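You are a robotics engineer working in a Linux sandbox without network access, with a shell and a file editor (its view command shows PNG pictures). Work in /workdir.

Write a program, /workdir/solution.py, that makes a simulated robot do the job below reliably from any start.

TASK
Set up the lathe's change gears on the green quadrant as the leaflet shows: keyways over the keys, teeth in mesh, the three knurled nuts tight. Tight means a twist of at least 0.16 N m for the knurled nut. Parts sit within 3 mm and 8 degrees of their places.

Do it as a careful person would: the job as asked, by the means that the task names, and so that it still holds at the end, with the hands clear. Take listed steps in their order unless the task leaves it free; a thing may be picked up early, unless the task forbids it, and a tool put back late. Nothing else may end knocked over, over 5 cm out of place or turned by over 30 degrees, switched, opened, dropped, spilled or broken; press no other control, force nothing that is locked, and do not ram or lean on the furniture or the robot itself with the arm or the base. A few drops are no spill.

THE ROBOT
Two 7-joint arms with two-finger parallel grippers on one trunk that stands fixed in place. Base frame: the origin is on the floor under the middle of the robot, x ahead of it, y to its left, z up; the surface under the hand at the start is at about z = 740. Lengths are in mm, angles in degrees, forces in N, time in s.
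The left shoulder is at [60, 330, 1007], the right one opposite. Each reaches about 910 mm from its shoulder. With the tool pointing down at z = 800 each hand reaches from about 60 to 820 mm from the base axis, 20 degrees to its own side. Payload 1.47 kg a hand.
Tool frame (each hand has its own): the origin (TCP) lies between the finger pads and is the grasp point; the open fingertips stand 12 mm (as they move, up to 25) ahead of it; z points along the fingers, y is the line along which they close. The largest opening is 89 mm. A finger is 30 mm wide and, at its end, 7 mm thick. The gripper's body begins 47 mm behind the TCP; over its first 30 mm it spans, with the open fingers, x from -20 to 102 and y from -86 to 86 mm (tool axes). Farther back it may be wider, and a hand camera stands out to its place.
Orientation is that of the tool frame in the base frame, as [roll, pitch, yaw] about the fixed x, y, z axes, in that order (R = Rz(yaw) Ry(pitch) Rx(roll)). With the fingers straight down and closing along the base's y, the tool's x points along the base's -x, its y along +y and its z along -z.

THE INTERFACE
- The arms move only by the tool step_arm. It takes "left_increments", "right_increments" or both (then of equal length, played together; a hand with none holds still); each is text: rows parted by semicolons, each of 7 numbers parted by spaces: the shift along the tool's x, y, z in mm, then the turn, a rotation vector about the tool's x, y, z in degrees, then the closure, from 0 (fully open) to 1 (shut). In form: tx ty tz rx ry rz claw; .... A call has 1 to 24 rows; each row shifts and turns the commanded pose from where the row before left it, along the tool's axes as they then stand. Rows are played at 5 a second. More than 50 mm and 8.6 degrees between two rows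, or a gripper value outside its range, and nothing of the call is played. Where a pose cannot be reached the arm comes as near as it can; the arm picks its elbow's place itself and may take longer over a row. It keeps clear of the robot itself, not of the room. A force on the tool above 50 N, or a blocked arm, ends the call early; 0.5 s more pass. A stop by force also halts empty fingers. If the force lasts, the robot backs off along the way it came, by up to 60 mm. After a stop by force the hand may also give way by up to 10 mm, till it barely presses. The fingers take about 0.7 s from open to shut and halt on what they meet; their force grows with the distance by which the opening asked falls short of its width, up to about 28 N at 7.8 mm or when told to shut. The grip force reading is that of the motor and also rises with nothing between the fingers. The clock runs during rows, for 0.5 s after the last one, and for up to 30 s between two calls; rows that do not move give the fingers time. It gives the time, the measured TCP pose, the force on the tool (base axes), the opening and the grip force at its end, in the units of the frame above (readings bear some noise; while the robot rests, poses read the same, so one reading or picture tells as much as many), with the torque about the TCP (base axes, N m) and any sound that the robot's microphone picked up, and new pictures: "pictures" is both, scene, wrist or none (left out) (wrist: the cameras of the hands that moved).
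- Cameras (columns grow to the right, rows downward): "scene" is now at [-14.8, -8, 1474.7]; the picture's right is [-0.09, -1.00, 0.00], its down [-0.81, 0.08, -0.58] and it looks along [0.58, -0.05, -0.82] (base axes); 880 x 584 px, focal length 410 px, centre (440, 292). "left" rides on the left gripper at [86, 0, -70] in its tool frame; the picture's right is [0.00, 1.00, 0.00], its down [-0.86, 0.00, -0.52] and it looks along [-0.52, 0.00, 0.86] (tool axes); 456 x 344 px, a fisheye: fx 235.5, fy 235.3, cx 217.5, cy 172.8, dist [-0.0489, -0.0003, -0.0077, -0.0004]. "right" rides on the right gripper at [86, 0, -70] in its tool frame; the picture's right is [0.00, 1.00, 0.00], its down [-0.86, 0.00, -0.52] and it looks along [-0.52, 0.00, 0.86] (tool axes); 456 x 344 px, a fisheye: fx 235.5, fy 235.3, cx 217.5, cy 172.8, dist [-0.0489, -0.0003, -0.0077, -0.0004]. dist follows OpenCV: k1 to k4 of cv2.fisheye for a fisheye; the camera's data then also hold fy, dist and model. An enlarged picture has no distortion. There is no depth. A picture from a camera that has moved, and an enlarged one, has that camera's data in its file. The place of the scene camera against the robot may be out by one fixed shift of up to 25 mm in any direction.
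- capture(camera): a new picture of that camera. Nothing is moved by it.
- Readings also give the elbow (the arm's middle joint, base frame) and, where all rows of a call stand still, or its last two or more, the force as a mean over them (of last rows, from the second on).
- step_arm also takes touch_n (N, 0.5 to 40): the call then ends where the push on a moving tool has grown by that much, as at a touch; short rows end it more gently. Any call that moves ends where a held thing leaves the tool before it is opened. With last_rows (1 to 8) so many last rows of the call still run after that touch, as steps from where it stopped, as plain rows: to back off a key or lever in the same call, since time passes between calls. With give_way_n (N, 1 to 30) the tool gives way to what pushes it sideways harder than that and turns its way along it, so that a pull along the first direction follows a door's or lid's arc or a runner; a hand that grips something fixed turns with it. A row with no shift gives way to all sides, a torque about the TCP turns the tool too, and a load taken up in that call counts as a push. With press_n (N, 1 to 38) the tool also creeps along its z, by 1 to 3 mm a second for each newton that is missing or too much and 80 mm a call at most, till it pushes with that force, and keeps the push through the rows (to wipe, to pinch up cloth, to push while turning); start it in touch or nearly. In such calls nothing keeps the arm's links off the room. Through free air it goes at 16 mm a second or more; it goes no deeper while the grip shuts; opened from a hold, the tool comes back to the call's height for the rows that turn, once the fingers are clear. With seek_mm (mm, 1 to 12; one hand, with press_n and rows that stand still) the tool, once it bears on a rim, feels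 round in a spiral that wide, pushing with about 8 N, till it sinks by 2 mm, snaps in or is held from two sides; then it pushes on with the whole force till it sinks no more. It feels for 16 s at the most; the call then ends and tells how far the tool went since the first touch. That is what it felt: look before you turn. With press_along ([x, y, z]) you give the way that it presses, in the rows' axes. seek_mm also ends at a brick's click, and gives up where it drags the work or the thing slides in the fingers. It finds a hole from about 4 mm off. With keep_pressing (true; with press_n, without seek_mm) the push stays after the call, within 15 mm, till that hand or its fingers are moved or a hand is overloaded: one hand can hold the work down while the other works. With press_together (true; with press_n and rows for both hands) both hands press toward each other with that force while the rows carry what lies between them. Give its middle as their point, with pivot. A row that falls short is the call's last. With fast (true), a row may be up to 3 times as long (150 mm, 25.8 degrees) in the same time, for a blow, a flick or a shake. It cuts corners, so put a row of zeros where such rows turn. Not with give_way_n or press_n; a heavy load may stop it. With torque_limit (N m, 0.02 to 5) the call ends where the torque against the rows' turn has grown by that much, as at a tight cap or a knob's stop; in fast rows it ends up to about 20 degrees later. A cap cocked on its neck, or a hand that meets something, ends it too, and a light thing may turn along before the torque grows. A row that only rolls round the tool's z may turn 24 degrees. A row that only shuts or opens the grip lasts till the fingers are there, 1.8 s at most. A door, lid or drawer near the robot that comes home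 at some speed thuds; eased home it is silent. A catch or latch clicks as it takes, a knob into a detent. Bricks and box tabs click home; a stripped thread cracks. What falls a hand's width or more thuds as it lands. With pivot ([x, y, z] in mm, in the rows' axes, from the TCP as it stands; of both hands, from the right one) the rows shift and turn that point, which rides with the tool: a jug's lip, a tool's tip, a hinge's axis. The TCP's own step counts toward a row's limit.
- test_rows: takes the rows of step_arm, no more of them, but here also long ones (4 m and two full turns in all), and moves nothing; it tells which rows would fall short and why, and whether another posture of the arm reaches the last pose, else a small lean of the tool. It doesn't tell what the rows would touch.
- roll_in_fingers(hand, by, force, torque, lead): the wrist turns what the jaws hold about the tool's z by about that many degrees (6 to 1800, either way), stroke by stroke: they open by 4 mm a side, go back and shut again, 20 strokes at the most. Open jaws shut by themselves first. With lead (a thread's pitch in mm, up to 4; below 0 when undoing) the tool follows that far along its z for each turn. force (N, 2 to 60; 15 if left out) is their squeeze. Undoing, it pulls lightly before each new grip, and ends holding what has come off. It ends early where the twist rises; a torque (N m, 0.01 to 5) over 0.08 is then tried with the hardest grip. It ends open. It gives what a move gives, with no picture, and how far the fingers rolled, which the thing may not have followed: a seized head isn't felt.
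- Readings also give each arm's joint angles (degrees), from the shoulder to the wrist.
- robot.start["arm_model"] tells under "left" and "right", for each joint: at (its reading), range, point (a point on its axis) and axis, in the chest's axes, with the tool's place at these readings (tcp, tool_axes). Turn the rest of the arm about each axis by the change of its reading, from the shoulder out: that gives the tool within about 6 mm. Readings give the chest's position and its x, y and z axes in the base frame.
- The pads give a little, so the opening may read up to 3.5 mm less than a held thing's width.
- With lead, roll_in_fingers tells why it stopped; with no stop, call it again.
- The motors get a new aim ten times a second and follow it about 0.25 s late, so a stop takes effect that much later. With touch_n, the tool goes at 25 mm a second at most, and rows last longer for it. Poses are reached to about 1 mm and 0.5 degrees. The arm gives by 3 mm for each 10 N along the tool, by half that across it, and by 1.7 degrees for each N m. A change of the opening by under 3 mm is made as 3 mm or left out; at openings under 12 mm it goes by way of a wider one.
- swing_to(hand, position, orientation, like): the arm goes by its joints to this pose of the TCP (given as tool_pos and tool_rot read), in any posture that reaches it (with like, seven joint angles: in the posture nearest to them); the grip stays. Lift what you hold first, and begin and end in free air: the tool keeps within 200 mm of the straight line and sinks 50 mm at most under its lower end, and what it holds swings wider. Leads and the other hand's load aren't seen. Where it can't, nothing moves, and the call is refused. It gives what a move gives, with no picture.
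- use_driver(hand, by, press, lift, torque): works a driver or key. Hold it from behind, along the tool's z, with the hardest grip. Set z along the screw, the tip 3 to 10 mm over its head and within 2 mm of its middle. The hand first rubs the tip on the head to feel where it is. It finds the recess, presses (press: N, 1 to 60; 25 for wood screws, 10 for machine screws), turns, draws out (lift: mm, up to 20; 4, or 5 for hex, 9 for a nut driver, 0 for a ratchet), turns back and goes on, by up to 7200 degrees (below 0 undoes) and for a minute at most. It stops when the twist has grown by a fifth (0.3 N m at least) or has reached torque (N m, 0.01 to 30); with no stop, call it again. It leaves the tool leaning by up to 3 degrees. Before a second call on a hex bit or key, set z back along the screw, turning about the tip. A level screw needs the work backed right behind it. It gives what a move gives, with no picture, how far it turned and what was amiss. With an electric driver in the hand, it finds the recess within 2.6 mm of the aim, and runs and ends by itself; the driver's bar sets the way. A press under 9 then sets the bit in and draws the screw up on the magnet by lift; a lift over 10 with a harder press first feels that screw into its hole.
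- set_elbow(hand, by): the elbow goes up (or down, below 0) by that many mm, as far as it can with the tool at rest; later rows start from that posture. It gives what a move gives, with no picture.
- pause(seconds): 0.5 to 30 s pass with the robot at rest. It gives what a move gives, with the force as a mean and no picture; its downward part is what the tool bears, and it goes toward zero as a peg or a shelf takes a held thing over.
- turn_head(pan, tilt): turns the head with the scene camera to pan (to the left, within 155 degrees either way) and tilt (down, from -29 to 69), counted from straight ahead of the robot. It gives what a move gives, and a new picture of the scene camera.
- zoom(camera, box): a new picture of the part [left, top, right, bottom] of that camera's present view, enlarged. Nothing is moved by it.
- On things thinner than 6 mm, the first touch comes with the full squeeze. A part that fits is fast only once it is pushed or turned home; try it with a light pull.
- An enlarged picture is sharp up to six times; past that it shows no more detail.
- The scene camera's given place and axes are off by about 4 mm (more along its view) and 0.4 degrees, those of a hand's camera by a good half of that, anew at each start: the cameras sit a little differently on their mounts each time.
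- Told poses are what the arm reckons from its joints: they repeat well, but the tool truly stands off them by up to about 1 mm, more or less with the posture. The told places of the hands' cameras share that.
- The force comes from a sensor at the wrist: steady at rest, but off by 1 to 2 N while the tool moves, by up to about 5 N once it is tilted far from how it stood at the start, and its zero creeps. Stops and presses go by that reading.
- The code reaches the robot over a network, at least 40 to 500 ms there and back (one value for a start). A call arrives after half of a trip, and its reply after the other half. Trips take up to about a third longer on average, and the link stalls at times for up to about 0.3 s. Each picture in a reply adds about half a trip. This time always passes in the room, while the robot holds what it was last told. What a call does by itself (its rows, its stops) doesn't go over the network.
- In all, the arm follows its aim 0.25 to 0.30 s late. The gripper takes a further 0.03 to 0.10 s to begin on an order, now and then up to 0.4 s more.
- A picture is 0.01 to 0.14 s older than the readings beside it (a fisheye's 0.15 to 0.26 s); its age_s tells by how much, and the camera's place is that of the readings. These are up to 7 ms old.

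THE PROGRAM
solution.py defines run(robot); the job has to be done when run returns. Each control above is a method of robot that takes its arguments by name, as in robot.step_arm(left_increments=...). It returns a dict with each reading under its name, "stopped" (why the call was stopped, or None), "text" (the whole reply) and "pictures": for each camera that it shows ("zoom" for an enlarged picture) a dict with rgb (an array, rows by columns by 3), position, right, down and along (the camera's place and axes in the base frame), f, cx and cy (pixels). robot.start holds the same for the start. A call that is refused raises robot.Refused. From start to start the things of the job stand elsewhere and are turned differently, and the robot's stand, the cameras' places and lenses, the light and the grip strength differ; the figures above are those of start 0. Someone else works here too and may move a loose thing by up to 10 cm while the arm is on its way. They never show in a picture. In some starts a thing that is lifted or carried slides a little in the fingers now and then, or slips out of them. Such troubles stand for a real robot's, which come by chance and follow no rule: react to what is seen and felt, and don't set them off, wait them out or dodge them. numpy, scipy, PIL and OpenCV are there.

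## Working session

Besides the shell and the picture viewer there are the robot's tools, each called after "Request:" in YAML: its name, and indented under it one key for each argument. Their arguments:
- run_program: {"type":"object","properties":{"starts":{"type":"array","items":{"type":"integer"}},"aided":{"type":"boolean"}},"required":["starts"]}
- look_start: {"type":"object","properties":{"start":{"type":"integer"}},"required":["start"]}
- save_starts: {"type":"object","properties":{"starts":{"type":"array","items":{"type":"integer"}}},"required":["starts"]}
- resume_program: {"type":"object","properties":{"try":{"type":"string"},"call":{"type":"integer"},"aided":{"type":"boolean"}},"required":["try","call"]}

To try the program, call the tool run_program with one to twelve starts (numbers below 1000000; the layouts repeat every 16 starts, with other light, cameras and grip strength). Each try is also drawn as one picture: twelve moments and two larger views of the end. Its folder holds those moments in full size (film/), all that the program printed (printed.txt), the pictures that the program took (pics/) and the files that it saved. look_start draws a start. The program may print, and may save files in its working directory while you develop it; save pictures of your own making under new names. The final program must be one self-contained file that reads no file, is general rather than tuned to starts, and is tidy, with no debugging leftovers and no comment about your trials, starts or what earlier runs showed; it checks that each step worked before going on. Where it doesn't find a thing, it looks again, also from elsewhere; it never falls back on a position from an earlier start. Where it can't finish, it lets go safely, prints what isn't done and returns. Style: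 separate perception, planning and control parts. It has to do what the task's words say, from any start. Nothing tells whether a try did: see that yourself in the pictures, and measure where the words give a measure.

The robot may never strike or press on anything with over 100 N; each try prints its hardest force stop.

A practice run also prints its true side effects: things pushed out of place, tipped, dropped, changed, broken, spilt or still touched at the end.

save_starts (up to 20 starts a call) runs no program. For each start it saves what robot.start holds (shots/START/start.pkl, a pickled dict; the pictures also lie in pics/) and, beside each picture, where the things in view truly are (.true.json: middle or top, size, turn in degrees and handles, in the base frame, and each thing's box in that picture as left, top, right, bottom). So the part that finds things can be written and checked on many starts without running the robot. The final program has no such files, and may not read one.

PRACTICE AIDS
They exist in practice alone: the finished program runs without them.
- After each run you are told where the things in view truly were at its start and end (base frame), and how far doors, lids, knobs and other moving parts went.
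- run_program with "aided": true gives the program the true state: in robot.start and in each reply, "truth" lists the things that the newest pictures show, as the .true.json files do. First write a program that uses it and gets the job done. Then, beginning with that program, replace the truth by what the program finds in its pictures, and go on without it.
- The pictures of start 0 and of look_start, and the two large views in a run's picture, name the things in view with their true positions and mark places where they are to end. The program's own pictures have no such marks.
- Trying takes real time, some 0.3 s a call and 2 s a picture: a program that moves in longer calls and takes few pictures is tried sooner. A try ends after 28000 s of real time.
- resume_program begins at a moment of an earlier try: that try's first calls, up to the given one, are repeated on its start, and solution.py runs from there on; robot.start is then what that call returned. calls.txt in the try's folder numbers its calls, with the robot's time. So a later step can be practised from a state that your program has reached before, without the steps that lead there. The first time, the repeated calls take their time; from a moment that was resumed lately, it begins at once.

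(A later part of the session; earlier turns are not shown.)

Request:
run_program:
  starts: [32,35,42,45,46,33,34,38,41,43]
  aided: true

```text
start 32: the program ran to its end; ended at 1759 s after 742 calls; force stops 0; side effects: none; picture: runs/025_start32/film.png
truly, at the start (base frame, mm): keyed bush middle [438.0, 228.0, 752.0], turned 135.0 degrees; keyed bush middle [452.0, 145.0, 752.0], turned -102.0 degrees; keyed bush middle [432.0, -101.0, 752.0], turned 70.0 degrees; small steel gear middle [610.0, -145.0, 766.0], turned -90.0 degrees; large iron gear middle [605.0, 185.0, 766.0], turned -90.0 degrees; white nylon gear middle [610.0, 95.0, 766.0], turned -90.0 degrees; blue nylon gear middle [605.0, -225.0, 766.0], turned -90.0 degrees; spacer collar middle [627.0, 15.0, 766.0], turned -90.0 degrees; spacer collar middle [627.0, -55.0, 766.0], turned -90.0 degrees; knurled nut middle [474.0, -218.0, 761.0], turned -35.0 degrees; knurled nut middle [633.0, -98.0, 761.0], turned 9.0 degrees; knurled nut middle [554.0, -288.0, 747.0], turned -103.0 degrees; gear quadrant middle [540.0, -20.0, 777.0], turned -90.0 degrees; change gears kit board middle [565.0, -20.0, 752.0], turned -90.0 degrees; orange t-shirt middle [534.0, -422.0, 777.0], its own corners (two of the hem, then the upper outer ends) [[462.0, -421.0, 741.0], [533.0, -408.0, 742.0], [586.0, -511.0, 741.0], [485.0, -348.0, 742.0]], the middle of its top edge [623.0, -433.0, 745.0], 18% lying open; gear train leaflet middle [792.0, -15.0, 873.0], turned -93.0 degrees
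truly, at the end (base frame, mm): keyed bush middle [540.0, -64.0, 780.0], turned -82.0 degrees; keyed bush middle [540.0, 24.0, 780.0], turned -89.0 degrees; keyed bush middle [540.0, -20.0, 780.0], turned -90.0 degrees; small steel gear middle [540.0, 24.0, 776.0], turned -89.0 degrees; large iron gear middle [540.0, -20.0, 776.0], turned -90.0 degrees; white nylon gear middle [540.0, -20.0, 786.0], turned -90.0 degrees; blue nylon gear middle [540.0, -64.0, 786.0], turned -82.0 degrees; spacer collar middle [540.0, 24.0, 786.0], turned -88.0 degrees; spacer collar middle [540.0, -64.0, 776.0], turned -82.0 degrees; knurled nut middle [540.0, -20.0, 800.0], turned 142.0 degrees; knurled nut middle [540.0, 23.0, 800.0], turned -165.0 degrees; knurled nut middle [540.0, -64.0, 800.0], turned 42.0 degrees; orange t-shirt middle [534.0, -422.0, 777.0], its own corners (two of the hem, then the upper outer ends) [[462.0, -421.0, 741.0], [533.0, -408.0, 742.0], [586.0, -511.0, 741.0], [485.0, -348.0, 742.0]], the middle of its top edge [623.0, -433.0, 745.0], 18% lying open

start 35: the program ran to its end; ended at 1809 s after 812 calls; force stops 0; side effects: none; picture: runs/025_start35/film.png
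truly, at the start (base frame, mm): keyed bush middle [538.0, 57.0, 766.0], turned 72.0 degrees; keyed bush middle [497.0, 210.0, 752.0], turned 49.0 degrees; keyed bush middle [529.0, -45.0, 766.0], turned 41.0 degrees; small steel gear middle [660.0, -145.0, 766.0], turned -90.0 degrees; large iron gear middle [655.0, 185.0, 766.0], turned -90.0 degrees; white nylon gear middle [660.0, 95.0, 766.0], turned -90.0 degrees; blue nylon gear middle [655.0, -225.0, 766.0], turned -90.0 degrees; spacer collar middle [677.0, 15.0, 766.0], turned -90.0 degrees; spacer collar middle [677.0, -55.0, 766.0], turned -90.0 degrees; knurled nut middle [730.0, -104.0, 752.0], turned 92.0 degrees; knurled nut middle [603.0, -221.0, 761.0], turned 95.0 degrees; knurled nut middle [471.0, -194.0, 747.0], turned -22.0 degrees; orange t-shirt middle [584.0, -422.0, 777.0], its own corners (two of the hem, then the upper outer ends) [[512.0, -421.0, 741.0], [583.0, -408.0, 742.0], [636.0, -511.0, 741.0], [535.0, -348.0, 742.0]], the middle of its top edge [673.0, -433.0, 745.0], 18% lying open; gear quadrant middle [590.0, -20.0, 777.0], turned -90.0 degrees; change gears kit board middle [615.0, -20.0, 752.0], turned -90.0 degrees
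truly, at the end (base frame, mm): keyed bush middle [590.0, 24.0, 780.0], turned -92.0 degrees; keyed bush middle [589.0, -64.0, 780.0], turned -82.0 degrees; keyed bush middle [589.0, -19.0, 780.0], turned -90.0 degrees; small steel gear middle [590.0, 24.0, 776.0], turned -92.0 degrees; large iron gear middle [590.0, -20.0, 776.0], turned -89.0 degrees; white nylon gear middle [589.0, -19.0, 786.0], turned -91.0 degrees; blue nylon gear middle [589.0, -64.0, 786.0], turned -81.0 degrees; spacer collar middle [589.0, 24.0, 786.0], turned -91.0 degrees; spacer collar middle [589.0, -63.0, 776.0], turned -81.0 degrees; knurled nut middle [590.0, 24.0, 800.0], turned -106.0 degrees; knurled nut middle [590.0, -19.0, 800.0], turned -70.0 degrees; knurled nut middle [590.0, -64.0, 800.0], turned 114.0 degrees; orange t-shirt middle [584.0, -422.0, 777.0], its own corners (two of the hem, then the upper outer ends) [[512.0, -421.0, 741.0], [583.0, -408.0, 742.0], [636.0, -511.0, 741.0], [535.0, -348.0, 742.0]], the middle of its top edge [673.0, -433.0, 745.0], 18% lying open

start 42: the program ran to its end; ended at 1686 s after 775 calls; force stops 0; side effects: none; picture: runs/025_start42/film.png
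truly, at the start (base frame, mm): keyed bush middle [485.0, -15.0, 766.0], turned -96.0 degrees; keyed bush middle [552.0, 141.0, 766.0], turned -86.0 degrees; keyed bush middle [441.0, 94.0, 752.0], turned 5.0 degrees; small steel gear middle [610.0, -195.0, 766.0], turned -90.0 degrees; large iron gear middle [605.0, 135.0, 766.0], turned -90.0 degrees; white nylon gear middle [610.0, 45.0, 766.0], turned -90.0 degrees; blue nylon gear middle [605.0, -275.0, 766.0], turned -90.0 degrees; spacer collar middle [627.0, -35.0, 766.0], turned -90.0 degrees; spacer collar middle [627.0, -105.0, 766.0], turned -90.0 degrees; knurled nut middle [549.0, -189.0, 761.0], turned -64.0 degrees; knurled nut middle [412.0, -98.0, 747.0], turned 124.0 degrees; knurled nut middle [453.0, -349.0, 747.0], turned -108.0 degrees; orange t-shirt middle [534.0, -472.0, 777.0], its own corners (two of the hem, then the upper outer ends) [[462.0, -471.0, 741.0], [533.0, -458.0, 742.0], [586.0, -561.0, 741.0], [485.0, -398.0, 742.0]], the middle of its top edge [623.0, -483.0, 745.0], 18% lying open; gear quadrant middle [540.0, -70.0, 777.0], turned -90.0 degrees; change gears kit board middle [565.0, -70.0, 752.0], turned -90.0 degrees
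truly, at the end (base frame, mm): keyed bush middle [540.0, -26.0, 780.0], turned -89.0 degrees; keyed bush middle [540.0, -113.0, 780.0], turned -81.0 degrees; keyed bush middle [540.0, -69.0, 780.0], turned -92.0 degrees; small steel gear middle [540.0, -26.0, 776.0], turned -88.0 degrees; large iron gear middle [540.0, -70.0, 776.0], turned -92.0 degrees; white nylon gear middle [540.0, -70.0, 786.0], turned -92.0 degrees; blue nylon gear middle [540.0, -113.0, 786.0], turned -81.0 degrees; spacer collar middle [540.0, -26.0, 786.0], turned -90.0 degrees; spacer collar middle [540.0, -113.0, 776.0], turned -81.0 degrees; knurled nut middle [540.0, -69.0, 800.0], turned 82.0 degrees; knurled nut middle [540.0, -26.0, 800.0], turned -73.0 degrees; knurled nut middle [540.0, -114.0, 800.0], turned 67.0 degrees; orange t-shirt middle [534.0, -472.0, 777.0], its own corners (two of the hem, then the upper outer ends) [[462.0, -471.0, 741.0], [533.0, -458.0, 742.0], [586.0, -561.0, 741.0], [485.0, -398.0, 742.0]], the middle of its top edge [623.0, -483.0, 745.0], 18% lying open; gear quadrant middle [540.0, -69.0, 777.0], turned -90.0 degrees
keyed bush on stud 2: the part slipped out of the fingers

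start 45: the program ran to its end; ended at 1773 s after 929 calls; force stops 0; side effects: none; picture: runs/025_start45/film.png
truly, at the start (base frame, mm): keyed bush middle [523.0, 220.0, 752.0], turned -110.0 degrees; keyed bush middle [528.0, 128.0, 752.0], turned -11.0 degrees; keyed bush middle [542.0, 30.0, 749.0], turned -100.0 degrees; small steel gear middle [710.0, -145.0, 766.0], turned -90.0 degrees; large iron gear middle [705.0, 185.0, 766.0], turned -90.0 degrees; white nylon gear middle [710.0, 95.0, 766.0], turned -90.0 degrees; blue nylon gear middle [705.0, -225.0, 766.0], turned -90.0 degrees; spacer collar middle [727.0, 15.0, 766.0], turned -90.0 degrees; spacer collar middle [727.0, -55.0, 766.0], turned -90.0 degrees; knurled nut middle [529.0, -181.0, 747.0], turned 123.0 degrees; knurled nut middle [779.0, -104.0, 752.0], turned 100.0 degrees; knurled nut middle [579.0, -301.0, 747.0], turned 174.0 degrees; orange t-shirt middle [634.0, -422.0, 777.0], its own corners (two of the hem, then the upper outer ends) [[562.0, -421.0, 741.0], [633.0, -408.0, 742.0], [686.0, -511.0, 741.0], [585.0, -348.0, 742.0]], the middle of its top edge [723.0, -433.0, 745.0], 18% lying open; gear quadrant middle [640.0, -20.0, 777.0], turned -90.0 degrees; change gears kit board middle [665.0, -20.0, 752.0], turned -90.0 degrees
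truly, at the end (base frame, mm): keyed bush middle [640.0, -65.0, 780.0], turned -81.0 degrees; keyed bush middle [639.0, -20.0, 780.0], turned -91.0 degrees; keyed bush middle [640.0, 23.0, 780.0], turned -67.0 degrees; small steel gear middle [639.0, 23.0, 776.0], turned -65.0 degrees; large iron gear middle [639.0, -20.0, 776.0], turned -90.0 degrees; white nylon gear middle [710.0, 95.0, 766.0], turned -90.0 degrees; blue nylon gear middle [705.0, -225.0, 766.0], turned -90.0 degrees; spacer collar middle [727.0, 15.0, 766.0], turned -90.0 degrees; spacer collar middle [640.0, -64.0, 776.0], turned -80.0 degrees; knurled nut middle [529.0, -181.0, 747.0], turned 123.0 degrees; knurled nut middle [779.0, -104.0, 752.0], turned 100.0 degrees; knurled nut middle [579.0, -301.0, 747.0], turned 174.0 degrees; orange t-shirt middle [634.0, -422.0, 777.0], its own corners (two of the hem, then the upper outer ends) [[562.0, -421.0, 741.0], [633.0, -408.0, 742.0], [686.0, -511.0, 741.0], [585.0, -348.0, 742.0]], the middle of its top edge [723.0, -433.0, 745.0], 18% lying open
keyed bush on stud 1: the part slipped out of the fingers
keyed bush on stud 1: the fingers didn't get hold of the part
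keyed bush on stud 1: the part slipped out of the fingers
collar on stud 1: the fingers have no room to turn the part
collar on stud 1: the fingers have no room to turn the part
collar on stud 1: the fingers have no room to turn the part
collar on stud 1: the fingers have no room to turn the part
collar on stud 1: the fingers have no room to turn the part
collar on stud 1: the fingers have no room to turn the part
collar on stud 1: the fingers have no room to turn the part
collar on stud 1: the fingers have no room to turn the part
collar on stud 1: the fingers have no room to turn the part
collar on stud 1: the fingers have no room to turn the part
collar on stud 1: the fingers have no room to turn the part
collar on stud 1: the fingers have no room to turn the part
Stopped at collar on stud 1, which failed 12 times. Not done: collar on stud 1, 20-tooth white gear on stud 2, 24-tooth blue gear on stud 3, knurled nut on stud 1, knurled nut on stud 2, knurled nut on stud 3.

start 46: the program ran to its end; ended at 1737 s after 862 calls; force stops 0; side effects: none; picture: runs/025_start46/film.png
truly, at the start (base frame, mm): keyed bush middle [541.0, 80.0, 766.0], turned -56.0 degrees; keyed bush middle [709.0, -7.0, 766.0], turned 149.0 degrees; keyed bush middle [526.0, 8.0, 766.0], turned 104.0 degrees; small steel gear middle [660.0, -245.0, 766.0], turned -90.0 degrees; large iron gear middle [655.0, 85.0, 766.0], turned -90.0 degrees; white nylon gear middle [660.0, -5.0, 766.0], turned -90.0 degrees; blue nylon gear middle [655.0, -325.0, 766.0], turned -90.0 degrees; spacer collar middle [677.0, -85.0, 766.0], turned -90.0 degrees; spacer collar middle [677.0, -155.0, 766.0], turned -90.0 degrees; knurled nut middle [501.0, -129.0, 752.0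], turned 91.0 degrees; knurled nut middle [484.0, -399.0, 747.0], turned 75.0 degrees; knurled nut middle [729.0, -269.0, 753.0], turned 83.0 degrees; orange t-shirt middle [584.0, -522.0, 777.0], its own corners (two of the hem, then the upper outer ends) [[512.0, -521.0, 741.0], [583.0, -508.0, 742.0], [636.0, -611.0, 741.0], [535.0, -448.0, 742.0]], the middle of its top edge [673.0, -533.0, 745.0], 18% lying open; gear quadrant middle [590.0, -120.0, 777.0], turned -90.0 degrees; change gears kit board middle [615.0, -120.0, 752.0], turned -90.0 degrees
truly, at the end (base frame, mm): keyed bush middle [590.0, -164.0, 780.0], turned -82.0 degrees; keyed bush middle [590.0, -120.0, 780.0], turned -88.0 degrees; keyed bush middle [590.0, -77.0, 780.0], turned -91.0 degrees; small steel gear middle [591.0, -77.0, 776.0], turned -91.0 degrees; large iron gear middle [590.0, -120.0, 776.0], turned -89.0 degrees; white nylon gear middle [590.0, -120.0, 786.0], turned -89.0 degrees; blue nylon gear middle [590.0, -164.0, 786.0], turned -82.0 degrees; spacer collar middle [590.0, -77.0, 786.0], turned -92.0 degrees; knurled nut middle [590.0, -77.0, 800.0], turned 148.0 degrees; knurled nut middle [590.0, -164.0, 800.0], turned 161.0 degrees; knurled nut middle [590.0, -120.0, 800.0], turned -125.0 degrees; orange t-shirt middle [584.0, -522.0, 777.0], its own corners (two of the hem, then the upper outer ends) [[512.0, -521.0, 741.0], [583.0, -508.0, 742.0], [636.0, -611.0, 741.0], [535.0, -448.0, 742.0]], the middle of its top edge [673.0, -533.0, 745.0], 18% lying open; gear quadrant middle [590.0, -120.0, 777.0], turned -90.0 degrees; change gears kit board middle [615.0, -120.0, 752.0], turned -90.0 degrees
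knurled nut on stud 3: the part slipped out of the fingers

start 33: the program ran to its end; ended at 1480 s after 674 calls; force stops 1, the hardest at 50 N; side effects: none; picture: runs/025_start33/film.png
truly, at the start (base frame, mm): keyed bush middle [480.0, 129.0, 766.0], turned 178.0 degrees; keyed bush middle [432.0, -101.0, 752.0], turned -163.0 degrees; keyed bush middle [479.0, -34.0, 766.0], turned 96.0 degrees; small steel gear middle [610.0, -245.0, 766.0], turned -90.0 degrees; large iron gear middle [605.0, 85.0, 766.0], turned -90.0 degrees; white nylon gear middle [610.0, -5.0, 766.0], turned -90.0 degrees; blue nylon gear middle [605.0, -325.0, 766.0], turned -90.0 degrees; spacer collar middle [627.0, -85.0, 766.0], turned -90.0 degrees; spacer collar middle [627.0, -155.0, 766.0], turned -90.0 degrees; knurled nut middle [467.0, -296.0, 761.0], turned 94.0 degrees; knurled nut middle [496.0, 25.0, 761.0], turned -137.0 degrees; knurled nut middle [556.0, -261.0, 761.0], turned 8.0 degrees; gear quadrant middle [540.0, -120.0, 777.0], turned -90.0 degrees; change gears kit board middle [565.0, -120.0, 752.0], turned -90.0 degrees; orange t-shirt middle [534.0, -522.0, 777.0], its own corners (two of the hem, then the upper outer ends) [[463.0, -521.0, 741.0], [533.0, -508.0, 742.0], [586.0, -611.0, 741.0], [485.0, -447.0, 742.0]], the middle of its top edge [623.0, -533.0, 745.0], 18% lying open; gear train leaflet middle [795.0, -108.0, 873.0], turned -91.0 degrees
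truly, at the end (base frame, mm): keyed bush middle [539.0, -165.0, 780.0], turned -83.0 degrees; keyed bush middle [539.0, -121.0, 780.0], turned -90.0 degrees; keyed bush middle [539.0, -77.0, 780.0], turned -90.0 degrees; small steel gear middle [539.0, -77.0, 777.0], turned -90.0 degrees; large iron gear middle [540.0, -121.0, 776.0], turned -89.0 degrees; white nylon gear middle [539.0, -120.0, 786.0], turned -90.0 degrees; blue nylon gear middle [540.0, -165.0, 786.0], turned -81.0 degrees; spacer collar middle [539.0, -77.0, 787.0], turned -89.0 degrees; spacer collar middle [539.0, -165.0, 776.0], turned -83.0 degrees; knurled nut middle [540.0, -165.0, 800.0], turned -80.0 degrees; knurled nut middle [540.0, -77.0, 800.0], turned 30.0 degrees; knurled nut middle [540.0, -120.0, 800.0], turned -174.0 degrees; orange t-shirt middle [534.0, -522.0, 777.0], its own corners (two of the hem, then the upper outer ends) [[463.0, -521.0, 741.0], [533.0, -508.0, 742.0], [586.0, -611.0, 741.0], [485.0, -447.0, 742.0]], the middle of its top edge [623.0, -533.0, 745.0], 18% lying open; gear quadrant middle [540.0, -120.0, 777.0], turned -90.0 degrees; change gears kit board middle [565.0, -120.0, 752.0], turned -90.0 degrees

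start 34: the program ran to its end; ended at 2013 s after 848 calls; force stops 0; side effects: none; picture: runs/025_start34/film.png
truly, at the start (base frame, mm): keyed bush middle [742.0, 119.0, 750.0], turned 76.0 degrees; keyed bush middle [519.0, -11.0, 766.0], turned 151.0 degrees; keyed bush middle [470.0, -208.0, 752.0], turned -20.0 degrees; small steel gear middle [660.0, -145.0, 766.0], turned -90.0 degrees; large iron gear middle [655.0, 185.0, 766.0], turned -90.0 degrees; white nylon gear middle [660.0, 95.0, 766.0], turned -90.0 degrees; blue nylon gear middle [655.0, -225.0, 766.0], turned -90.0 degrees; spacer collar middle [677.0, 15.0, 766.0], turned -90.0 degrees; spacer collar middle [677.0, -55.0, 766.0], turned -90.0 degrees; knurled nut middle [485.0, 52.0, 747.0], turned 132.0 degrees; knurled nut middle [461.0, -50.0, 747.0], turned -83.0 degrees; knurled nut middle [489.0, -255.0, 747.0], turned 92.0 degrees; gear quadrant middle [590.0, -20.0, 777.0], turned -90.0 degrees; change gears kit board middle [615.0, -20.0, 752.0], turned -90.0 degrees
truly, at the end (base frame, mm): keyed bush middle [589.0, -20.0, 780.0], turned -90.0 degrees; keyed bush middle [590.0, 24.0, 780.0], turned -90.0 degrees; keyed bush middle [589.0, -64.0, 780.0], turned -84.0 degrees; small steel gear middle [590.0, 24.0, 776.0], turned -90.0 degrees; large iron gear middle [590.0, -20.0, 776.0], turned -90.0 degrees; white nylon gear middle [589.0, -20.0, 786.0], turned -89.0 degrees; blue nylon gear middle [589.0, -64.0, 786.0], turned -84.0 degrees; spacer collar middle [589.0, 24.0, 786.0], turned -90.0 degrees; knurled nut middle [590.0, 24.0, 800.0], turned -22.0 degrees; knurled nut middle [590.0, -20.0, 800.0], turned 63.0 degrees; knurled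 nut middle [589.0, -64.0, 800.0], turned -14.0 degrees; orange t-shirt middle [584.0, -422.0, 777.0], its own corners (two of the hem, then the upper outer ends) [[512.0, -421.0, 741.0], [583.0, -408.0, 742.0], [636.0, -511.0, 741.0], [535.0, -348.0, 742.0]], the middle of its top edge [673.0, -433.0, 745.0], 18% lying open
keyed bush on stud 2: the fingers didn't get hold of the part

start 38: the program ran to its end; ended at 1814 s after 865 calls; force stops 0; side effects: none; picture: runs/025_start38/film.png
truly, at the start (base frame, mm): keyed bush middle [526.0, 190.0, 766.0], turned -131.0 degrees; keyed bush middle [496.0, 148.0, 752.0], turned 82.0 degrees; keyed bush middle [483.0, 93.0, 752.0], turned 71.0 degrees; small steel gear middle [660.0, -145.0, 766.0], turned -90.0 degrees; large iron gear middle [655.0, 185.0, 766.0], turned -90.0 degrees; white nylon gear middle [660.0, 95.0, 766.0], turned -90.0 degrees; blue nylon gear middle [655.0, -225.0, 766.0], turned -90.0 degrees; spacer collar middle [677.0, 15.0, 766.0], turned -90.0 degrees; spacer collar middle [677.0, -55.0, 766.0], turned -90.0 degrees; knurled nut middle [694.0, -290.0, 747.0], turned 1.0 degrees; knurled nut middle [498.0, -104.0, 747.0], turned 81.0 degrees; knurled nut middle [483.0, -218.0, 747.0], turned 37.0 degrees; gear quadrant middle [590.0, -20.0, 777.0], turned -90.0 degrees; orange t-shirt middle [584.0, -422.0, 777.0], its own corners (two of the hem, then the upper outer ends) [[512.0, -421.0, 741.0], [583.0, -408.0, 742.0], [636.0, -511.0, 741.0], [535.0, -348.0, 742.0]], the middle of its top edge [673.0, -433.0, 745.0], 18% lying open; change gears kit board middle [615.0, -20.0, 752.0], turned -90.0 degrees
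truly, at the end (base frame, mm): keyed bush middle [590.0, -65.0, 780.0], turned -83.0 degrees; keyed bush middle [589.0, -20.0, 780.0], turned -90.0 degrees; keyed bush middle [590.0, 23.0, 780.0], turned -90.0 degrees; small steel gear middle [590.0, 23.0, 776.0], turned -90.0 degrees; large iron gear middle [590.0, -20.0, 776.0], turned -89.0 degrees; white nylon gear middle [589.0, -20.0, 786.0], turned -89.0 degrees; blue nylon gear middle [590.0, -65.0, 786.0], turned -83.0 degrees; spacer collar middle [589.0, 23.0, 786.0], turned -89.0 degrees; spacer collar middle [590.0, -65.0, 776.0], turned -83.0 degrees; knurled nut middle [590.0, -65.0, 800.0], turned -179.0 degrees; knurled nut middle [590.0, 23.0, 800.0], turned -47.0 degrees; knurled nut middle [590.0, -20.0, 800.0], turned -161.0 degrees; orange t-shirt middle [584.0, -422.0, 777.0], its own corners (two of the hem, then the upper outer ends) [[512.0, -421.0, 741.0], [583.0, -408.0, 742.0], [636.0, -511.0, 741.0], [535.0, -348.0, 742.0]], the middle of its top edge [673.0, -433.0, 745.0], 18% lying open
27-tooth iron gear on stud 2: the part slipped out of the fingers
27-tooth iron gear on stud 2: the fingers have no room to turn the part

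start 41: the program ran to its end; ended at 1709 s after 808 calls; force stops 0; side effects: none; picture: runs/025_start41/film.png
truly, at the start (base frame, mm): keyed bush middle [516.0, -40.0, 766.0], turned -151.0 degrees; keyed bush middle [489.0, 83.0, 749.0], turned -82.0 degrees; keyed bush middle [749.0, -252.0, 750.0], turned 80.0 degrees; small steel gear middle [660.0, -245.0, 766.0], turned -90.0 degrees; large iron gear middle [655.0, 85.0, 766.0], turned -90.0 degrees; white nylon gear middle [660.0, -5.0, 766.0], turned -90.0 degrees; blue nylon gear middle [655.0, -325.0, 766.0], turned -90.0 degrees; spacer collar middle [677.0, -85.0, 766.0], turned -90.0 degrees; spacer collar middle [677.0, -155.0, 766.0], turned -90.0 degrees; knurled nut middle [484.0, -357.0, 747.0], turned -130.0 degrees; knurled nut middle [566.0, -260.0, 761.0], turned 14.0 degrees; knurled nut middle [755.0, -348.0, 747.0], turned 62.0 degrees; orange t-shirt middle [584.0, -522.0, 777.0], its own corners (two of the hem, then the upper outer ends) [[512.0, -521.0, 741.0], [583.0, -508.0, 742.0], [636.0, -611.0, 741.0], [535.0, -448.0, 742.0]], the middle of its top edge [673.0, -533.0, 745.0], 18% lying open; gear quadrant middle [590.0, -120.0, 777.0], turned -90.0 degrees; change gears kit board middle [615.0, -120.0, 752.0], turned -90.0 degrees
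truly, at the end (base frame, mm): keyed bush middle [590.0, -77.0, 780.0], turned -89.0 degrees; keyed bush middle [589.0, -165.0, 780.0], turned -84.0 degrees; keyed bush middle [589.0, -121.0, 780.0], turned -91.0 degrees; small steel gear middle [590.0, -77.0, 776.0], turned -88.0 degrees; large iron gear middle [590.0, -121.0, 776.0], turned -91.0 degrees; white nylon gear middle [589.0, -121.0, 786.0], turned -89.0 degrees; blue nylon gear middle [589.0, -165.0, 786.0], turned -83.0 degrees; spacer collar middle [589.0, -77.0, 786.0], turned -90.0 degrees; spacer collar middle [589.0, -165.0, 776.0], turned -84.0 degrees; knurled nut middle [589.0, -121.0, 800.0], turned -53.0 degrees; knurled nut middle [590.0, -77.0, 800.0], turned -171.0 degrees; knurled nut middle [589.0, -165.0, 800.0], turned -52.0 degrees; orange t-shirt middle [584.0, -522.0, 777.0], its own corners (two of the hem, then the upper outer ends) [[512.0, -521.0, 741.0], [583.0, -508.0, 742.0], [636.0, -611.0, 741.0], [535.0, -448.0, 742.0]], the middle of its top edge [673.0, -533.0, 745.0], 18% lying open; gear quadrant middle [589.0, -121.0, 777.0], turned -90.0 degrees; change gears kit board middle [615.0, -120.0, 752.0], turned -90.0 degrees

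start 43: the program ran to its end; ended at 1452 s after 695 calls; force stops 1, the hardest at 50 N; side effects: none; picture: runs/025_start43/film.png
truly, at the start (base frame, mm): keyed bush middle [583.0, 110.0, 766.0], turned -17.0 degrees; keyed bush middle [523.0, 39.0, 766.0], turned -77.0 degrees; keyed bush middle [470.0, -219.0, 752.0], turned 128.0 degrees; small steel gear middle [660.0, -245.0, 766.0], turned -90.0 degrees; large iron gear middle [655.0, 85.0, 766.0], turned -90.0 degrees; white nylon gear middle [660.0, -5.0, 766.0], turned -90.0 degrees; blue nylon gear middle [655.0, -325.0, 766.0], turned -90.0 degrees; spacer collar middle [677.0, -85.0, 766.0], turned -90.0 degrees; spacer collar middle [677.0, -155.0, 766.0], turned -90.0 degrees; knurled nut middle [589.0, -366.0, 761.0], turned -84.0 degrees; knurled nut middle [538.0, -115.0, 761.0], turned 87.0 degrees; knurled nut middle [516.0, -69.0, 761.0], turned 65.0 degrees; orange t-shirt middle [584.0, -522.0, 777.0], its own corners (two of the hem, then the upper outer ends) [[513.0, -521.0, 741.0], [583.0, -508.0, 742.0], [636.0, -611.0, 741.0], [535.0, -447.0, 742.0]], the middle of its top edge [673.0, -533.0, 745.0], 18% lying open; gear quadrant middle [590.0, -120.0, 777.0], turned -90.0 degrees; change gears kit board middle [615.0, -120.0, 752.0], turned -90.0 degrees
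truly, at the end (base frame, mm): keyed bush middle [590.0, -163.0, 780.0], turned -81.0 degrees; keyed bush middle [590.0, -76.0, 780.0], turned -91.0 degrees; keyed bush middle [590.0, -119.0, 780.0], turned -89.0 degrees; small steel gear middle [590.0, -76.0, 776.0], turned -90.0 degrees; large iron gear middle [590.0, -119.0, 776.0], turned -90.0 degrees; white nylon gear middle [590.0, -119.0, 786.0], turned -91.0 degrees; blue nylon gear middle [590.0, -163.0, 786.0], turned -80.0 degrees; spacer collar middle [590.0, -76.0, 786.0], turned -89.0 degrees; knurled nut middle [590.0, -164.0, 800.0], turned 26.0 degrees; knurled nut middle [590.0, -76.0, 800.0], turned -7.0 degrees; knurled nut middle [590.0, -119.0, 800.0], turned 151.0 degrees; orange t-shirt middle [584.0, -522.0, 777.0], its own corners (two of the hem, then the upper outer ends) [[513.0, -521.0, 741.0], [583.0, -508.0, 742.0], [636.0, -611.0, 741.0], [535.0, -447.0, 742.0]], the middle of its top edge [673.0, -533.0, 745.0], 18% lying open; gear quadrant middle [590.0, -119.0, 777.0], turned -90.0 degrees; change gears kit board middle [615.0, -119.0, 752.0], turned -90.0 degrees
```

```bash
cd /workdir; for s in 32 33 34 35 38 41 42 43 45 46; do echo "== $s"; grep -E "SETBACK|WATCH|EXC|force above|50 N|END|REFUSED" runs/025_start$s/log.txt | cut -c1-230 | uniq | head -20; grep VERIFY runs/025_start$s/log.txt | cut -c1-260; done
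```

```text
== 32
  WATCH keyed bush stud 3 189 -> 191 z780 #258
  WATCH spacer collar stud 3 189 -> 191 z776 #258
  WATCH keyed bush stud 3 191 -> 188 z780 #274
  WATCH spacer collar stud 3 191 -> 188 z776 #274
END real 3026s
VERIFY knurled nut on stud 1 0.2:0.13 0.8:0.20 before  TRUE d[ 0.2  0.7 -0.5] h105 t0 after  TRUE d[ 0.2  0.7 -0.5] h105 t0
VERIFY knurled nut on stud 2 0.1:0.20 before  TRUE d[ 0.3  0.5 -0.5] h52 t0 after  TRUE d[ 0.3  0.5 -0.5] h52 t0
VERIFY knurled nut on stud 3 0.2:0.19 before  TRUE d[ 0.4  0.2 -0.5] h312 t0 after  TRUE d[ 0.4  0.2 -0.5] h312 t0
== 33
    #176 307 r 12r{'press_n': 38, 'give_way_n': 1} [538.8 -78.4 806.5] h165.1 t1.0 F [0.5, 1.7, 1.8] Mz -0.03 w 22.0 el -182 j7 -155   stopped in row 11 (right hand): the force on the tool passed its limit at 50 N (the readings ar
  WATCH keyed bush stud 3 188 -> 191 z780 #237
  WATCH spacer collar stud 3 188 -> 192 z776 #237
  WATCH keyed bush stud 3 191 -> 187 z780 #253
  WATCH spacer collar stud 3 192 -> 187 z776 #253
END real 2724s
VERIFY knurled nut on stud 1 0.4:0.20 before  TRUE d[ 0.1  0.  -0.5] h300 t0 after  TRUE d[-0.9  0.  -0.5] h300 t0
VERIFY knurled nut on stud 2 0.1:0.25 before  TRUE d[-0.9 -0.2 -0.5] h96 t0 after  TRUE d[-0.9 -0.2 -0.5] h96 t0
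VERIFY knurled nut on stud 3 0.1:0.19 before  TRUE d[-1.   0.5 -0.5] h190 t0 after  TRUE d[-1.   0.5 -0.5] h190 t0
== 34
SETBACK the fingers didn't get hold of the part < g do do bring pick_up take
  WATCH keyed bush stud 1 180 -> 184 z780 #281
  WATCH small steel gear stud 1 180 -> 184 z776 #281
  WATCH keyed bush stud 1 184 -> 180 z780 #300
  WATCH small steel gear stud 1 184 -> 180 z776 #300
  WATCH keyed bush stud 3 188 -> 190 z780 #355
  WATCH spacer collar stud 3 188 -> 190 z776 #355
  WATCH keyed bush stud 3 190 -> 187 z780 #381
  WATCH spacer collar stud 3 190 -> 187 z776 #381
END real 3449s
VERIFY knurled nut on stud 1 0.3:0.09 0.8:0.07 1.4:0.06 2.0:0.05 2.6:0.06 3.0:0.07 4.0:0.10 4.3:0.09 4.8:0.14 5.5:0.16 6.2:0.10 6.5:0.19 before  TRUE d[ 0.3 -0.8 -0.6] h248 t0 after  TRUE d[-0.7 -0.8 -0.6] h248 t0
VERIFY knurled nut on stud 2 0.3:0.20 before  TRUE d[ 0.2 -0.  -0.6] h333 t0 after  TRUE d[ 0.2 -0.  -0.6] h333 t0
VERIFY knurled nut on stud 3 0.2:0.17 0.8:0.21 before  TRUE d[ 0.1 -0.3 -0.6] h256 t0 after  TRUE d[ 0.1 -0.3 -0.6] h256 t0
== 35
  WATCH keyed bush stud 3 187 -> 191 z780 #262
  WATCH spacer collar stud 3 188 -> 191 z776 #262
  WATCH keyed bush stud 3 191 -> 188 z780 #278
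  WATCH spacer collar stud 3 191 -> 188 z776 #278
  WATCH keyed bush stud 1 180 -> 177 z780 #583
  WATCH small steel gear stud 1 180 -> 178 z776 #583
  WATCH white nylon gear stud 2 181 -> 179 z786 #647
  WATCH spacer collar stud 3 188 -> 190 z776 #647
END real 3217s
VERIFY knurled nut on stud 1 0.1:0.15 0.7:0.13 1.3:0.15 1.9:0.17 2.5:0.17 3.0:0.18 3.6:0.19 before  TRUE d[-1.   0.2 -0.5] h168 t0 after  TRUE d[-1.   0.2 -0.5] h164 t0
VERIFY knurled nut on stud 2 0.1:0.22 before  TRUE d[-1.1 -0.  -0.5] h200 t0 after  TRUE d[-1.1 -0.  -0.5] h200 t0
VERIFY knurled nut on stud 3 0.3:0.11 1.1:0.07 1.5:0.03 2.2:0.11 2.8:0.13 3.4:0.14 3.9:0.16 4.6:0.20 before  TRUE d[-1.3  0.7 -0.5] h24 t0 after  TRUE d[-1.3  0.7 -0.5] h24 t0
== 38
  WATCH keyed bush stud 3 188 -> 190 z780 #244
  WATCH spacer collar stud 3 188 -> 191 z776 #244
  WATCH keyed bush stud 3 190 -> 187 z780 #260
  WATCH spacer collar stud 3 191 -> 187 z776 #260
SETBACK the part slipped out of the fingers < put_on sight travel come_over swing call
  WATCH keyed bush stud 1 180 -> 173 z780 #298
  WATCH small steel gear stud 1 180 -> 173 z776 #298
SETBACK the fingers have no room to turn the part < g do_again do do true_up_keys turn_key
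  WATCH keyed bush stud 1 173 -> 180 z780 #385
  WATCH small steel gear stud 1 173 -> 181 z776 #385
END real 3282s
VERIFY knurled nut on stud 1 0.5:0.19 before  TRUE d[-0.  -0.6 -0.5] h223 t0 after  TRUE d[-0.  -0.6 -0.5] h223 t0
VERIFY knurled nut on stud 2 0.1:0.17 0.6:0.24 before  TRUE d[ 0.1 -0.8 -0.5] h110 t0 after  TRUE d[ 0.1 -0.8 -0.5] h109 t0
VERIFY knurled nut on stud 3 0.2:0.17 0.8:0.24 before  TRUE d[ 0.2 -0.1 -0.5] h92 t0 after  TRUE d[ 0.2 -0.1 -0.5] h91 t0
== 41
  WATCH keyed bush stud 3 187 -> 192 z780 #300
  WATCH spacer collar stud 3 187 -> 192 z776 #300
  WATCH keyed bush stud 3 192 -> 187 z780 #317
  WATCH spacer collar stud 3 192 -> 187 z776 #317
  WATCH large iron gear stud 2 180 -> 178 z776 #377
  WATCH small steel gear stud 1 180 -> 182 z776 #422
END real 3192s
VERIFY knurled nut on stud 1 0.1:0.23 before  TRUE d[-0.2  0.4 -0.5] h100 t0 after  TRUE d[-0.2  0.4 -0.5] h100 t0
VERIFY knurled nut on stud 2 0.1:0.19 before  TRUE d[-0.4  1.2 -0.5] h217 t0 after  TRUE d[-0.4  1.2 -0.5] h217 t0
VERIFY knurled nut on stud 3 0.1:0.18 0.6:0.25 before  TRUE d[-0.5  0.9 -0.5] h218 t0 after  TRUE d[-0.5  0.9 -0.5] h218 t0
== 42
SETBACK the part slipped out of the fingers < travel come_over go move play call
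  WATCH keyed bush stud 1 180 -> 182 z780 #260
  WATCH small steel gear stud 1 181 -> 183 z776 #260
  WATCH keyed bush stud 2 181 -> 179 z780 #373
  WATCH large iron gear stud 2 181 -> 179 z776 #373
  WATCH spacer collar stud 1 182 -> 178 z786 #463
  WATCH keyed bush stud 2 179 -> 177 z780 #564
  WATCH spacer collar stud 1 178 -> 180 z786 #585
END real 3200s
VERIFY knurled nut on stud 1 0.4:0.29 before  TRUE d[ 0.9  0.4 -0.5] h198 t0 after  TRUE d[ 0.9  0.4 -0.5] h198 t0
VERIFY knurled nut on stud 2 0.3:0.12 0.6:0.14 1.6:0.09 1.9:0.12 2.6:0.11 3.4:0.06 3.8:0.07 4.6:0.09 5.2:0.06 5.5:0.11 6.4:0.15 6.7:0.14 before  TRUE d[ 0.9  0.2 -0.5] h352 t0 after  TRUE d[ 0.9  0.2 -0.5] h352 t0
VERIFY knurled nut on stud 3 0.1:0.13 0.6:0.26 before  TRUE d[ 1.   0.9 -0.5] h338 t0 after  TRUE d[ 1.   0.9 -0.5] h337 t0
== 43
    #176 292 r 12r{'press_n': 38, 'give_way_n': 1} [591.  -79.  813.1] h164.8 t1.8 F [-5.5, -4.5, 11.0] Mz 0.0 w 25.1 el -185 j7 -156   stopped in row 1 (right hand): the force on the tool passed its limit at 50 N (the readings ar
  WATCH keyed bush stud 1 179 -> 181 z780 #200
  WATCH small steel gear stud 1 180 -> 182 z776 #200
  WATCH spacer collar stud 3 188 -> 190 z776 #255
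  WATCH small steel gear stud 1 182 -> 180 z776 #594
  WATCH keyed bush stud 1 181 -> 179 z780 #655
END real 3011s
VERIFY knurled nut on stud 1 0.3:0.12 1.1:0.13 1.7:0.12 2.3:0.10 3.0:0.06 3.4:0.06 4.2:0.08 4.6:0.09 5.4:0.12 5.9:0.14 6.4:0.16 7.1:0.20 before  TRUE d[ 0.  -0.3 -0.5] h263 t0 after  TRUE d[ 0.  -0.3 -0.5] h263 t0
VERIFY knurled nut on stud 2 0.2:0.19 before  TRUE d[ 0.3 -0.5 -0.5] h61 t0 after  TRUE d[ 0.3 -0.5 -0.5] h61 t0
VERIFY knurled nut on stud 3 0.4:0.07 1.1:0.09 1.5:0.10 2.3:0.14 2.6:0.14 3.4:0.17 3.7:0.19 before  TRUE d[ 0.5  0.2 -0.5] h296 t0 after  TRUE d[ 0.5  0.2 -0.5] h296 t0
== 45
SETBACK the part slipped out of the fingers < put_down come_over go move play call
SETBACK the fingers didn't get hold of the part < do_again do do bring pick_up take
SETBACK the part slipped out of the fingers < bring pick_up go move play call
  WATCH keyed bush stud 1 180 -> 183 z780 #345
  WATCH small steel gear stud 1 181 -> 184 z776 #345
  WATCH keyed bush stud 1 183 -> 180 z780 #363
  WATCH small steel gear stud 1 184 -> 181 z776 #363
  WATCH keyed bush stud 1 180 -> 203 z780 #484
  WATCH small steel gear stud 1 181 -> 205 z776 #484
SETBACK the fingers have no room to turn the part < persist g do do true_up_keys turn_key
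SETBACK the fingers have no room to turn the part < g do_again do do true_up_keys turn_key
SETBACK collar on stud 1, which failed 12 times < <module> run run work persist persist
END real 1997s
== 46
  WATCH keyed bush stud 3 186 -> 188 z780 #278
  WATCH spacer collar stud 3 186 -> 189 z776 #278
  WATCH keyed bush stud 2 181 -> 183 z780 #341
SETBACK the part slipped out of the fingers < bring pick_up go move play call
END real 3280s
VERIFY knurled nut on stud 1 0.3:0.13 0.6:0.14 1.2:0.19 before  TRUE d[ 0.1 -0.2 -0.5] h58 t0 after  TRUE d[ 0.1 -0.2 -0.5] h58 t0
VERIFY knurled nut on stud 2 0.5:0.06 1.0:0.06 1.3:0.11 1.7:0.12 2.5:0.16 3.0:0.17 3.8:0.20 before  TRUE d[ 0.   0.6 -0.5] h145 t0 after  TRUE d[ 0.   0.6 -0.5] h145 t0
VERIFY knurled nut on stud 3 0.2:0.16 0.5:0.22 before  TRUE d[-0.1  0.3 -0.5] h71 t0 after  TRUE d[-0.1  0.3 -0.5] h71 t0
```

```bash
cd /workdir && grep -n "STEP" runs/025_start35/log.txt | tail -4; awk '/STEP 9/,/STEP 10/' runs/025_start35/log.txt | grep -v " sw " | cut -c1-260 | tail -32; echo; awk '/STEP 11/,0' runs/025_start35/log.txt | grep -v " sw " | grep -B22 -m1 VERIFY | cut -c1-200
```

```text
349:STEP 8 24-tooth blue gear on stud 3 call 459
381:STEP 9 knurled nut on stud 1 call 503
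464:STEP 10 knurled nut on stud 2 call 608
514:STEP 11 knurled nut on stud 3 call 671
  plan_mount 0.1s ('[ 419.7 -103.8  767.7] h100.0 t0.0', array([ 0. ,  0. , 20.8]), 4.5, 4)
    #564 982 l 1r [ 449.1 -164.7  829.7] h179.9 t0.1 F [-0.1, 0.2, 0.3] Mz 0.02 w 34.3 el 109 j7 -143   
    #567 992 l 11r{'touch_n': 5.0} [ 420.5 -103.5  768.2] h100.2 t0.1 F [-0.4, -0.1, 0.2] Mz 0.02 w 34.3 el 115 j7 130   
    #568 993 l 1r [ 420.5 -103.5  768.2] h100.2 t0.1 F [-0.6, -0.1, 0.4] Mz 0.02 w 24.4 el 116 j7 130   
    #569 995 l 5r [ 420.4 -103.1  783.1] h100.2 t0.1 F [0.0, 0.0, -0.7] Mz 0.01 w 24.4 el 121 j7 131   
    #570 997 l 5r [ 420.3 -103.6  815.1] h100.3 t0.3 F [-0.1, 0.2, -0.5] Mz 0.01 w 24.4 el 133 j7 133   
  held 0.1s f076_held [-1.9  0.3  0.2] [-0.   1.1  0. ] q0.50
  stack 0.9s f077_stack [590.5  23.9 767.9] h179.1 t0.0 d [ 1.5  0.2 -0. ] q0.63  TRUE d[ 0.5  0.9 -0.1] h179 t0
    #575 1003 l 7r [589.3  25.5 832.3] h119.9 t0.4 F [-0.3, -0.4, -0.5] Mz 0.01 w 24.4 el 166 j7 136   
    #576 1005 l 5r{'touch_n': 3} [589.2  25.  827.2] h120.3 t0.2 F [1.2, -0.8, -0.5] Mz 0.01 w 24.4 el 165 j7 136   stopped in row 4 (left hand): the force on the tool changed by as much as was asked; the commanded pose now li
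    #577 1008 l 14r{'press_n': 4, 'give_way_n': 1} [590.8  24.3 826.9] h10.1 t0.7 F [-1.2, 0.6, 3.9] Mz 0.05 w 24.0 el 205 j7 36   
    #578 1011 l 12r{'press_n': 1, 'give_way_n': 1} [590.7  24.3 826.9] h10.2 t0.7 F [0.4, -0.2, 0.3] Mz -0.01 w 24.0 el 205 j7 36   
    #579 1012 l 1r [590.8  24.2 826.9] h10.2 t1.0 F [-0.2, -0.1, -0.1] Mz 0.02 w 33.2 el 204 j7 37   
    #580 1014 l 4r [591.2  24.1 847.4] h10.2 t1.0 F [-0.1, -0.1, -0.1] Mz 0.02 w 33.2 el 208 j7 37   
  WATCH keyed bush stud 1 180 -> 177 z780 #583
  WATCH small steel gear stud 1 180 -> 178 z776 #583
  on_stud 0.4s f078_on [590.2  24.7 799. ] h179.1 t1.7 q0.50 TRUE d[ 0.4  0.6 -0.5] h294 t0
    #589 1028 l 7r{'touch_n': 5.0} [590.4  24.8 825.3] h179.7 t0.0 F [0.1, -0.1, 0.0] Mz 0.01 w 33.2 el 160 j7 -165   
    #590 1056 l roll_in_fingers{'by': 360, 'torque': 0.24, 'lead': 1.25} [589.9  24.1 824.7] h179.5 t0.4 F [-0.4, 0.0, -0.2] Mz 0.01 w 37.6 el 261 j7 -141 360.0  
    #591 1057 l 3r{'touch_n': 5.0} [590.6  24.4 825.4] h179.5 t0.1 F [-0.3, 0.0, -0.1] Mz 0.0 w 37.6 el 263 j7 -141   
    #592 1085 l roll_in_fingers{'by': 360, 'torque': 0.24, 'lead': 1.25} [589.7  24.3 823.8] h179.5 t0.3 F [-0.3, -0.1, -0.2] Mz 0.02 w 37.6 el 280 j7 -137 360.0  
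    #593 1086 l 3r{'touch_n': 5.0} [589.7  25.  826. ] h179.5 t0.2 F [0.2, 0.1, 0.1] Mz 0.0 w 37.6 el 280 j7 -137   
    #594 1113 l roll_in_fingers{'by': 360, 'torque': 0.24, 'lead': 1.25} [589.8  23.8 825.1] h179.7 t0.4 F [-0.1, 0.1, -0.1] Mz 0.01 w 37.6 el 283 j7 -135 360.0  
    #595 1115 l 3r{'touch_n': 5.0} [590.  25. 825.] h179.7 t0.4 F [-0.2, 0.0, 0.0] Mz 0.0 w 38.1 el 285 j7 -136   
    #596 1142 l roll_in_fingers{'by': 360, 'torque': 0.24, 'lead': 1.25} [589.8  24.1 824.4] h179.5 t0.7 F [-0.2, 0.1, -0.2] Mz 0.01 w 37.6 el 287 j7 -136 360.0  
    #597 1143 l 3r{'touch_n': 5.0} [589.9  24.4 825.2] h179.6 t0.3 F [-0.4, 0.2, -0.2] Mz 0.01 w 38.1 el 286 j7 -135   
    #598 1171 l roll_in_fingers{'by': 360, 'torque': 0.24, 'lead': 1.25} [588.7  24.1 823.9] h179.3 t0.4 F [-0.3, 0.2, 0.0] Mz 0.0 w 37.6 el 289 j7 -134 360.0  
    #599 1172 l 3r{'touch_n': 5.0} [590.3  25.2 825.1] h179.4 t0.1 F [0.0, 0.2, 0.2] Mz 0.0 w 37.6 el 289 j7 -135   
    #600 1196 l roll_in_fingers{'by': 360, 'torque': 0.24, 'lead': 1.25} [589.6  24.4 825.1] h273.2 t0.7 F [-0.1, -0.1, 0.2] Mz 0.01 w 37.6 el 254 j7 -48 113.0  the twist at the wrist rose to the torque asked for
    #601 1197 l 4r [589.5  24.4 846.9] h273.2 t0.6 F [-0.5, -0.3, 0.3] Mz 0.0 w 37.6 el 256 j7 -49   
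  on_stud 0.4s f079_on [590.   24.6 792.1] h179.1 t1.6 q0.47 TRUE d[ 0.3  0.6 -0.4] h168 t0
STEP 10 knurled nut on stud 2 call 608

    #719 1668 r roll_in_fingers{'by': 360, 'torque': 0.24, 'lead': 1.25} [589.4 -63.5 824. ] h343.7 t0.6 F [0.4, 0.6, 0.1] Mz 0.01 w 37.6 el -236 j7 42 360.0  
    #720 1669 r 3r{'touch_n': 5.0} [588.1 -63.7 825.2] h343.7 t0.1 F [0.5, 0.4, 0.1] Mz 0.01 w 37.6 el -235 j7 42   
    #721 1685 r roll_in_fingers{'by': 360, 'torque': 0.24, 'lead': 1.25} [589.7 -63.9 825. ] h274.7 t0.5 F [0.5, 0.3, 0.3] Mz 0.01 w 37.6 el -213 j7 106 100.0  the twist at the wrist rose to the torqu
    #722 1686 r 4r [589.6 -64.  847.2] h274.7 t0.5 F [0.5, 0.5, 0.2] Mz 0.01 w 37.6 el -217 j7 106   
  on_stud 0.4s f092_on [588.5 -63.5 792. ] h189.3 t2.1 q0.52 TRUE d[-1.3  0.6 -0.5] h24 t0
  stack 0.4s f093_stack [588.9  24.3 768. ] h177.7 t0.0 d [ 0.   0.4 -0. ] q0.46  TRUE d[-0.1  0.3 -0. ] h178 t0
  stack 0.4s f094_stack [588.8 -19.1 768. ] h180.6 t0.0 d [ 0.1 -0.2 -0. ] q0.42  TRUE d[-0.2  0.9 -0. ] h180 t0
  stack 0.4s f095_stack [588.7 -63.3 768. ] h189.4 t0.0 d [0.  0.1 0. ] q0.48  TRUE d[-0.3  0.7 -0. ] h189 t0
    #742 1712 r 1r [ 429.4 -370.4 1060.1] h69.9 t0.1 F [0.5, 0.4, 0.2] Mz 0.01 w 88.4 el -192 j7 -99   
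    #747 1719 l 1r [609.1  24.  949.5] h180.0 t0.1 F [-0.6, 0.1, -0.3] Mz 0.0 w 34.1 el 174 j7 -164   
    #750 1723 l 6r{'touch_n': 5} [588.9  24.5 825.5] h179.5 t0.0 F [-0.5, 0.1, 0.2] Mz 0.0 w 34.1 el 159 j7 -166   
    #751 1724 l 1r [588.9  24.  825.8] h179.5 t0.1 F [-0.2, -1.2, 0.3] Mz 0.03 w 24.4 el 159 j7 -166   
    #752 1727 l 12r{'press_n': 2, 'give_way_n': 1} [589.   24.  825.8] h179.6 t0.1 F [-0.7, 0.3, 2.6] Mz 0.09 w 24.4 el 160 j7 -166   
    #754 1730 l 3r [589.   24.  825.8] h179.6 t0.1 F [-0.1, -0.2, 0.3] Mz 0.24 w 24.4 el 160 j7 -166   
    #755 1731 l 3r [589.   24.  825.8] h179.0 t0.1 F [-0.3, -0.3, 0.2] Mz 0.22 w 24.4 el 160 j7 -166   
    #756 1732 l 3r [589.   24.  825.8] h178.4 t0.1 F [-0.6, 0.2, 0.0] Mz 0.24 w 24.4 el 160 j7 -167   
    #757 1734 l 3r [589.   24.  825.8] h177.8 t0.1 F [-0.4, -0.1, 0.0] Mz 0.26 w 24.4 el 161 j7 -167   
    #758 1735 l 3r [589.1  24.  825.8] h177.2 t0.1 F [-0.5, 0.1, 0.0] Mz 0.26 w 24.4 el 161 j7 -168   
    #759 1736 l 3r [589.1  24.  825.8] h176.7 t0.1 F [-0.6, 0.2, 0.1] Mz 0.27 w 24.4 el 161 j7 -168   
    #760 1738 l 3r [589.1  24.  825.8] h176.1 t0.1 F [-0.2, 0.3, 0.0] Mz 0.28 w 24.4 el 161 j7 -169   
    #761 1739 l 1r [589.1  24.  825.8] h175.6 t0.1 F [-0.4, 0.4, 0.0] Mz 0.0 w 34.3 el 162 j7 -169   
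    #762 1741 l 4r [589.5  24.2 840.2] h175.6 t0.1 F [-0.5, 0.1, -0.4] Mz 0.0 w 34.3 el 165 j7 -169   
VERIFY knurled nut on stud 1 0.1:0.15 0.7:0.13 1.3:0.15 1.9:0.17 2.5:0.17 3.0:0.18 3.6:0.19 before  TRUE d[-1.   0.2 -0.5] h168 t0 after  TRUE d[-1.   0.2 -0.5] h164 t0
```

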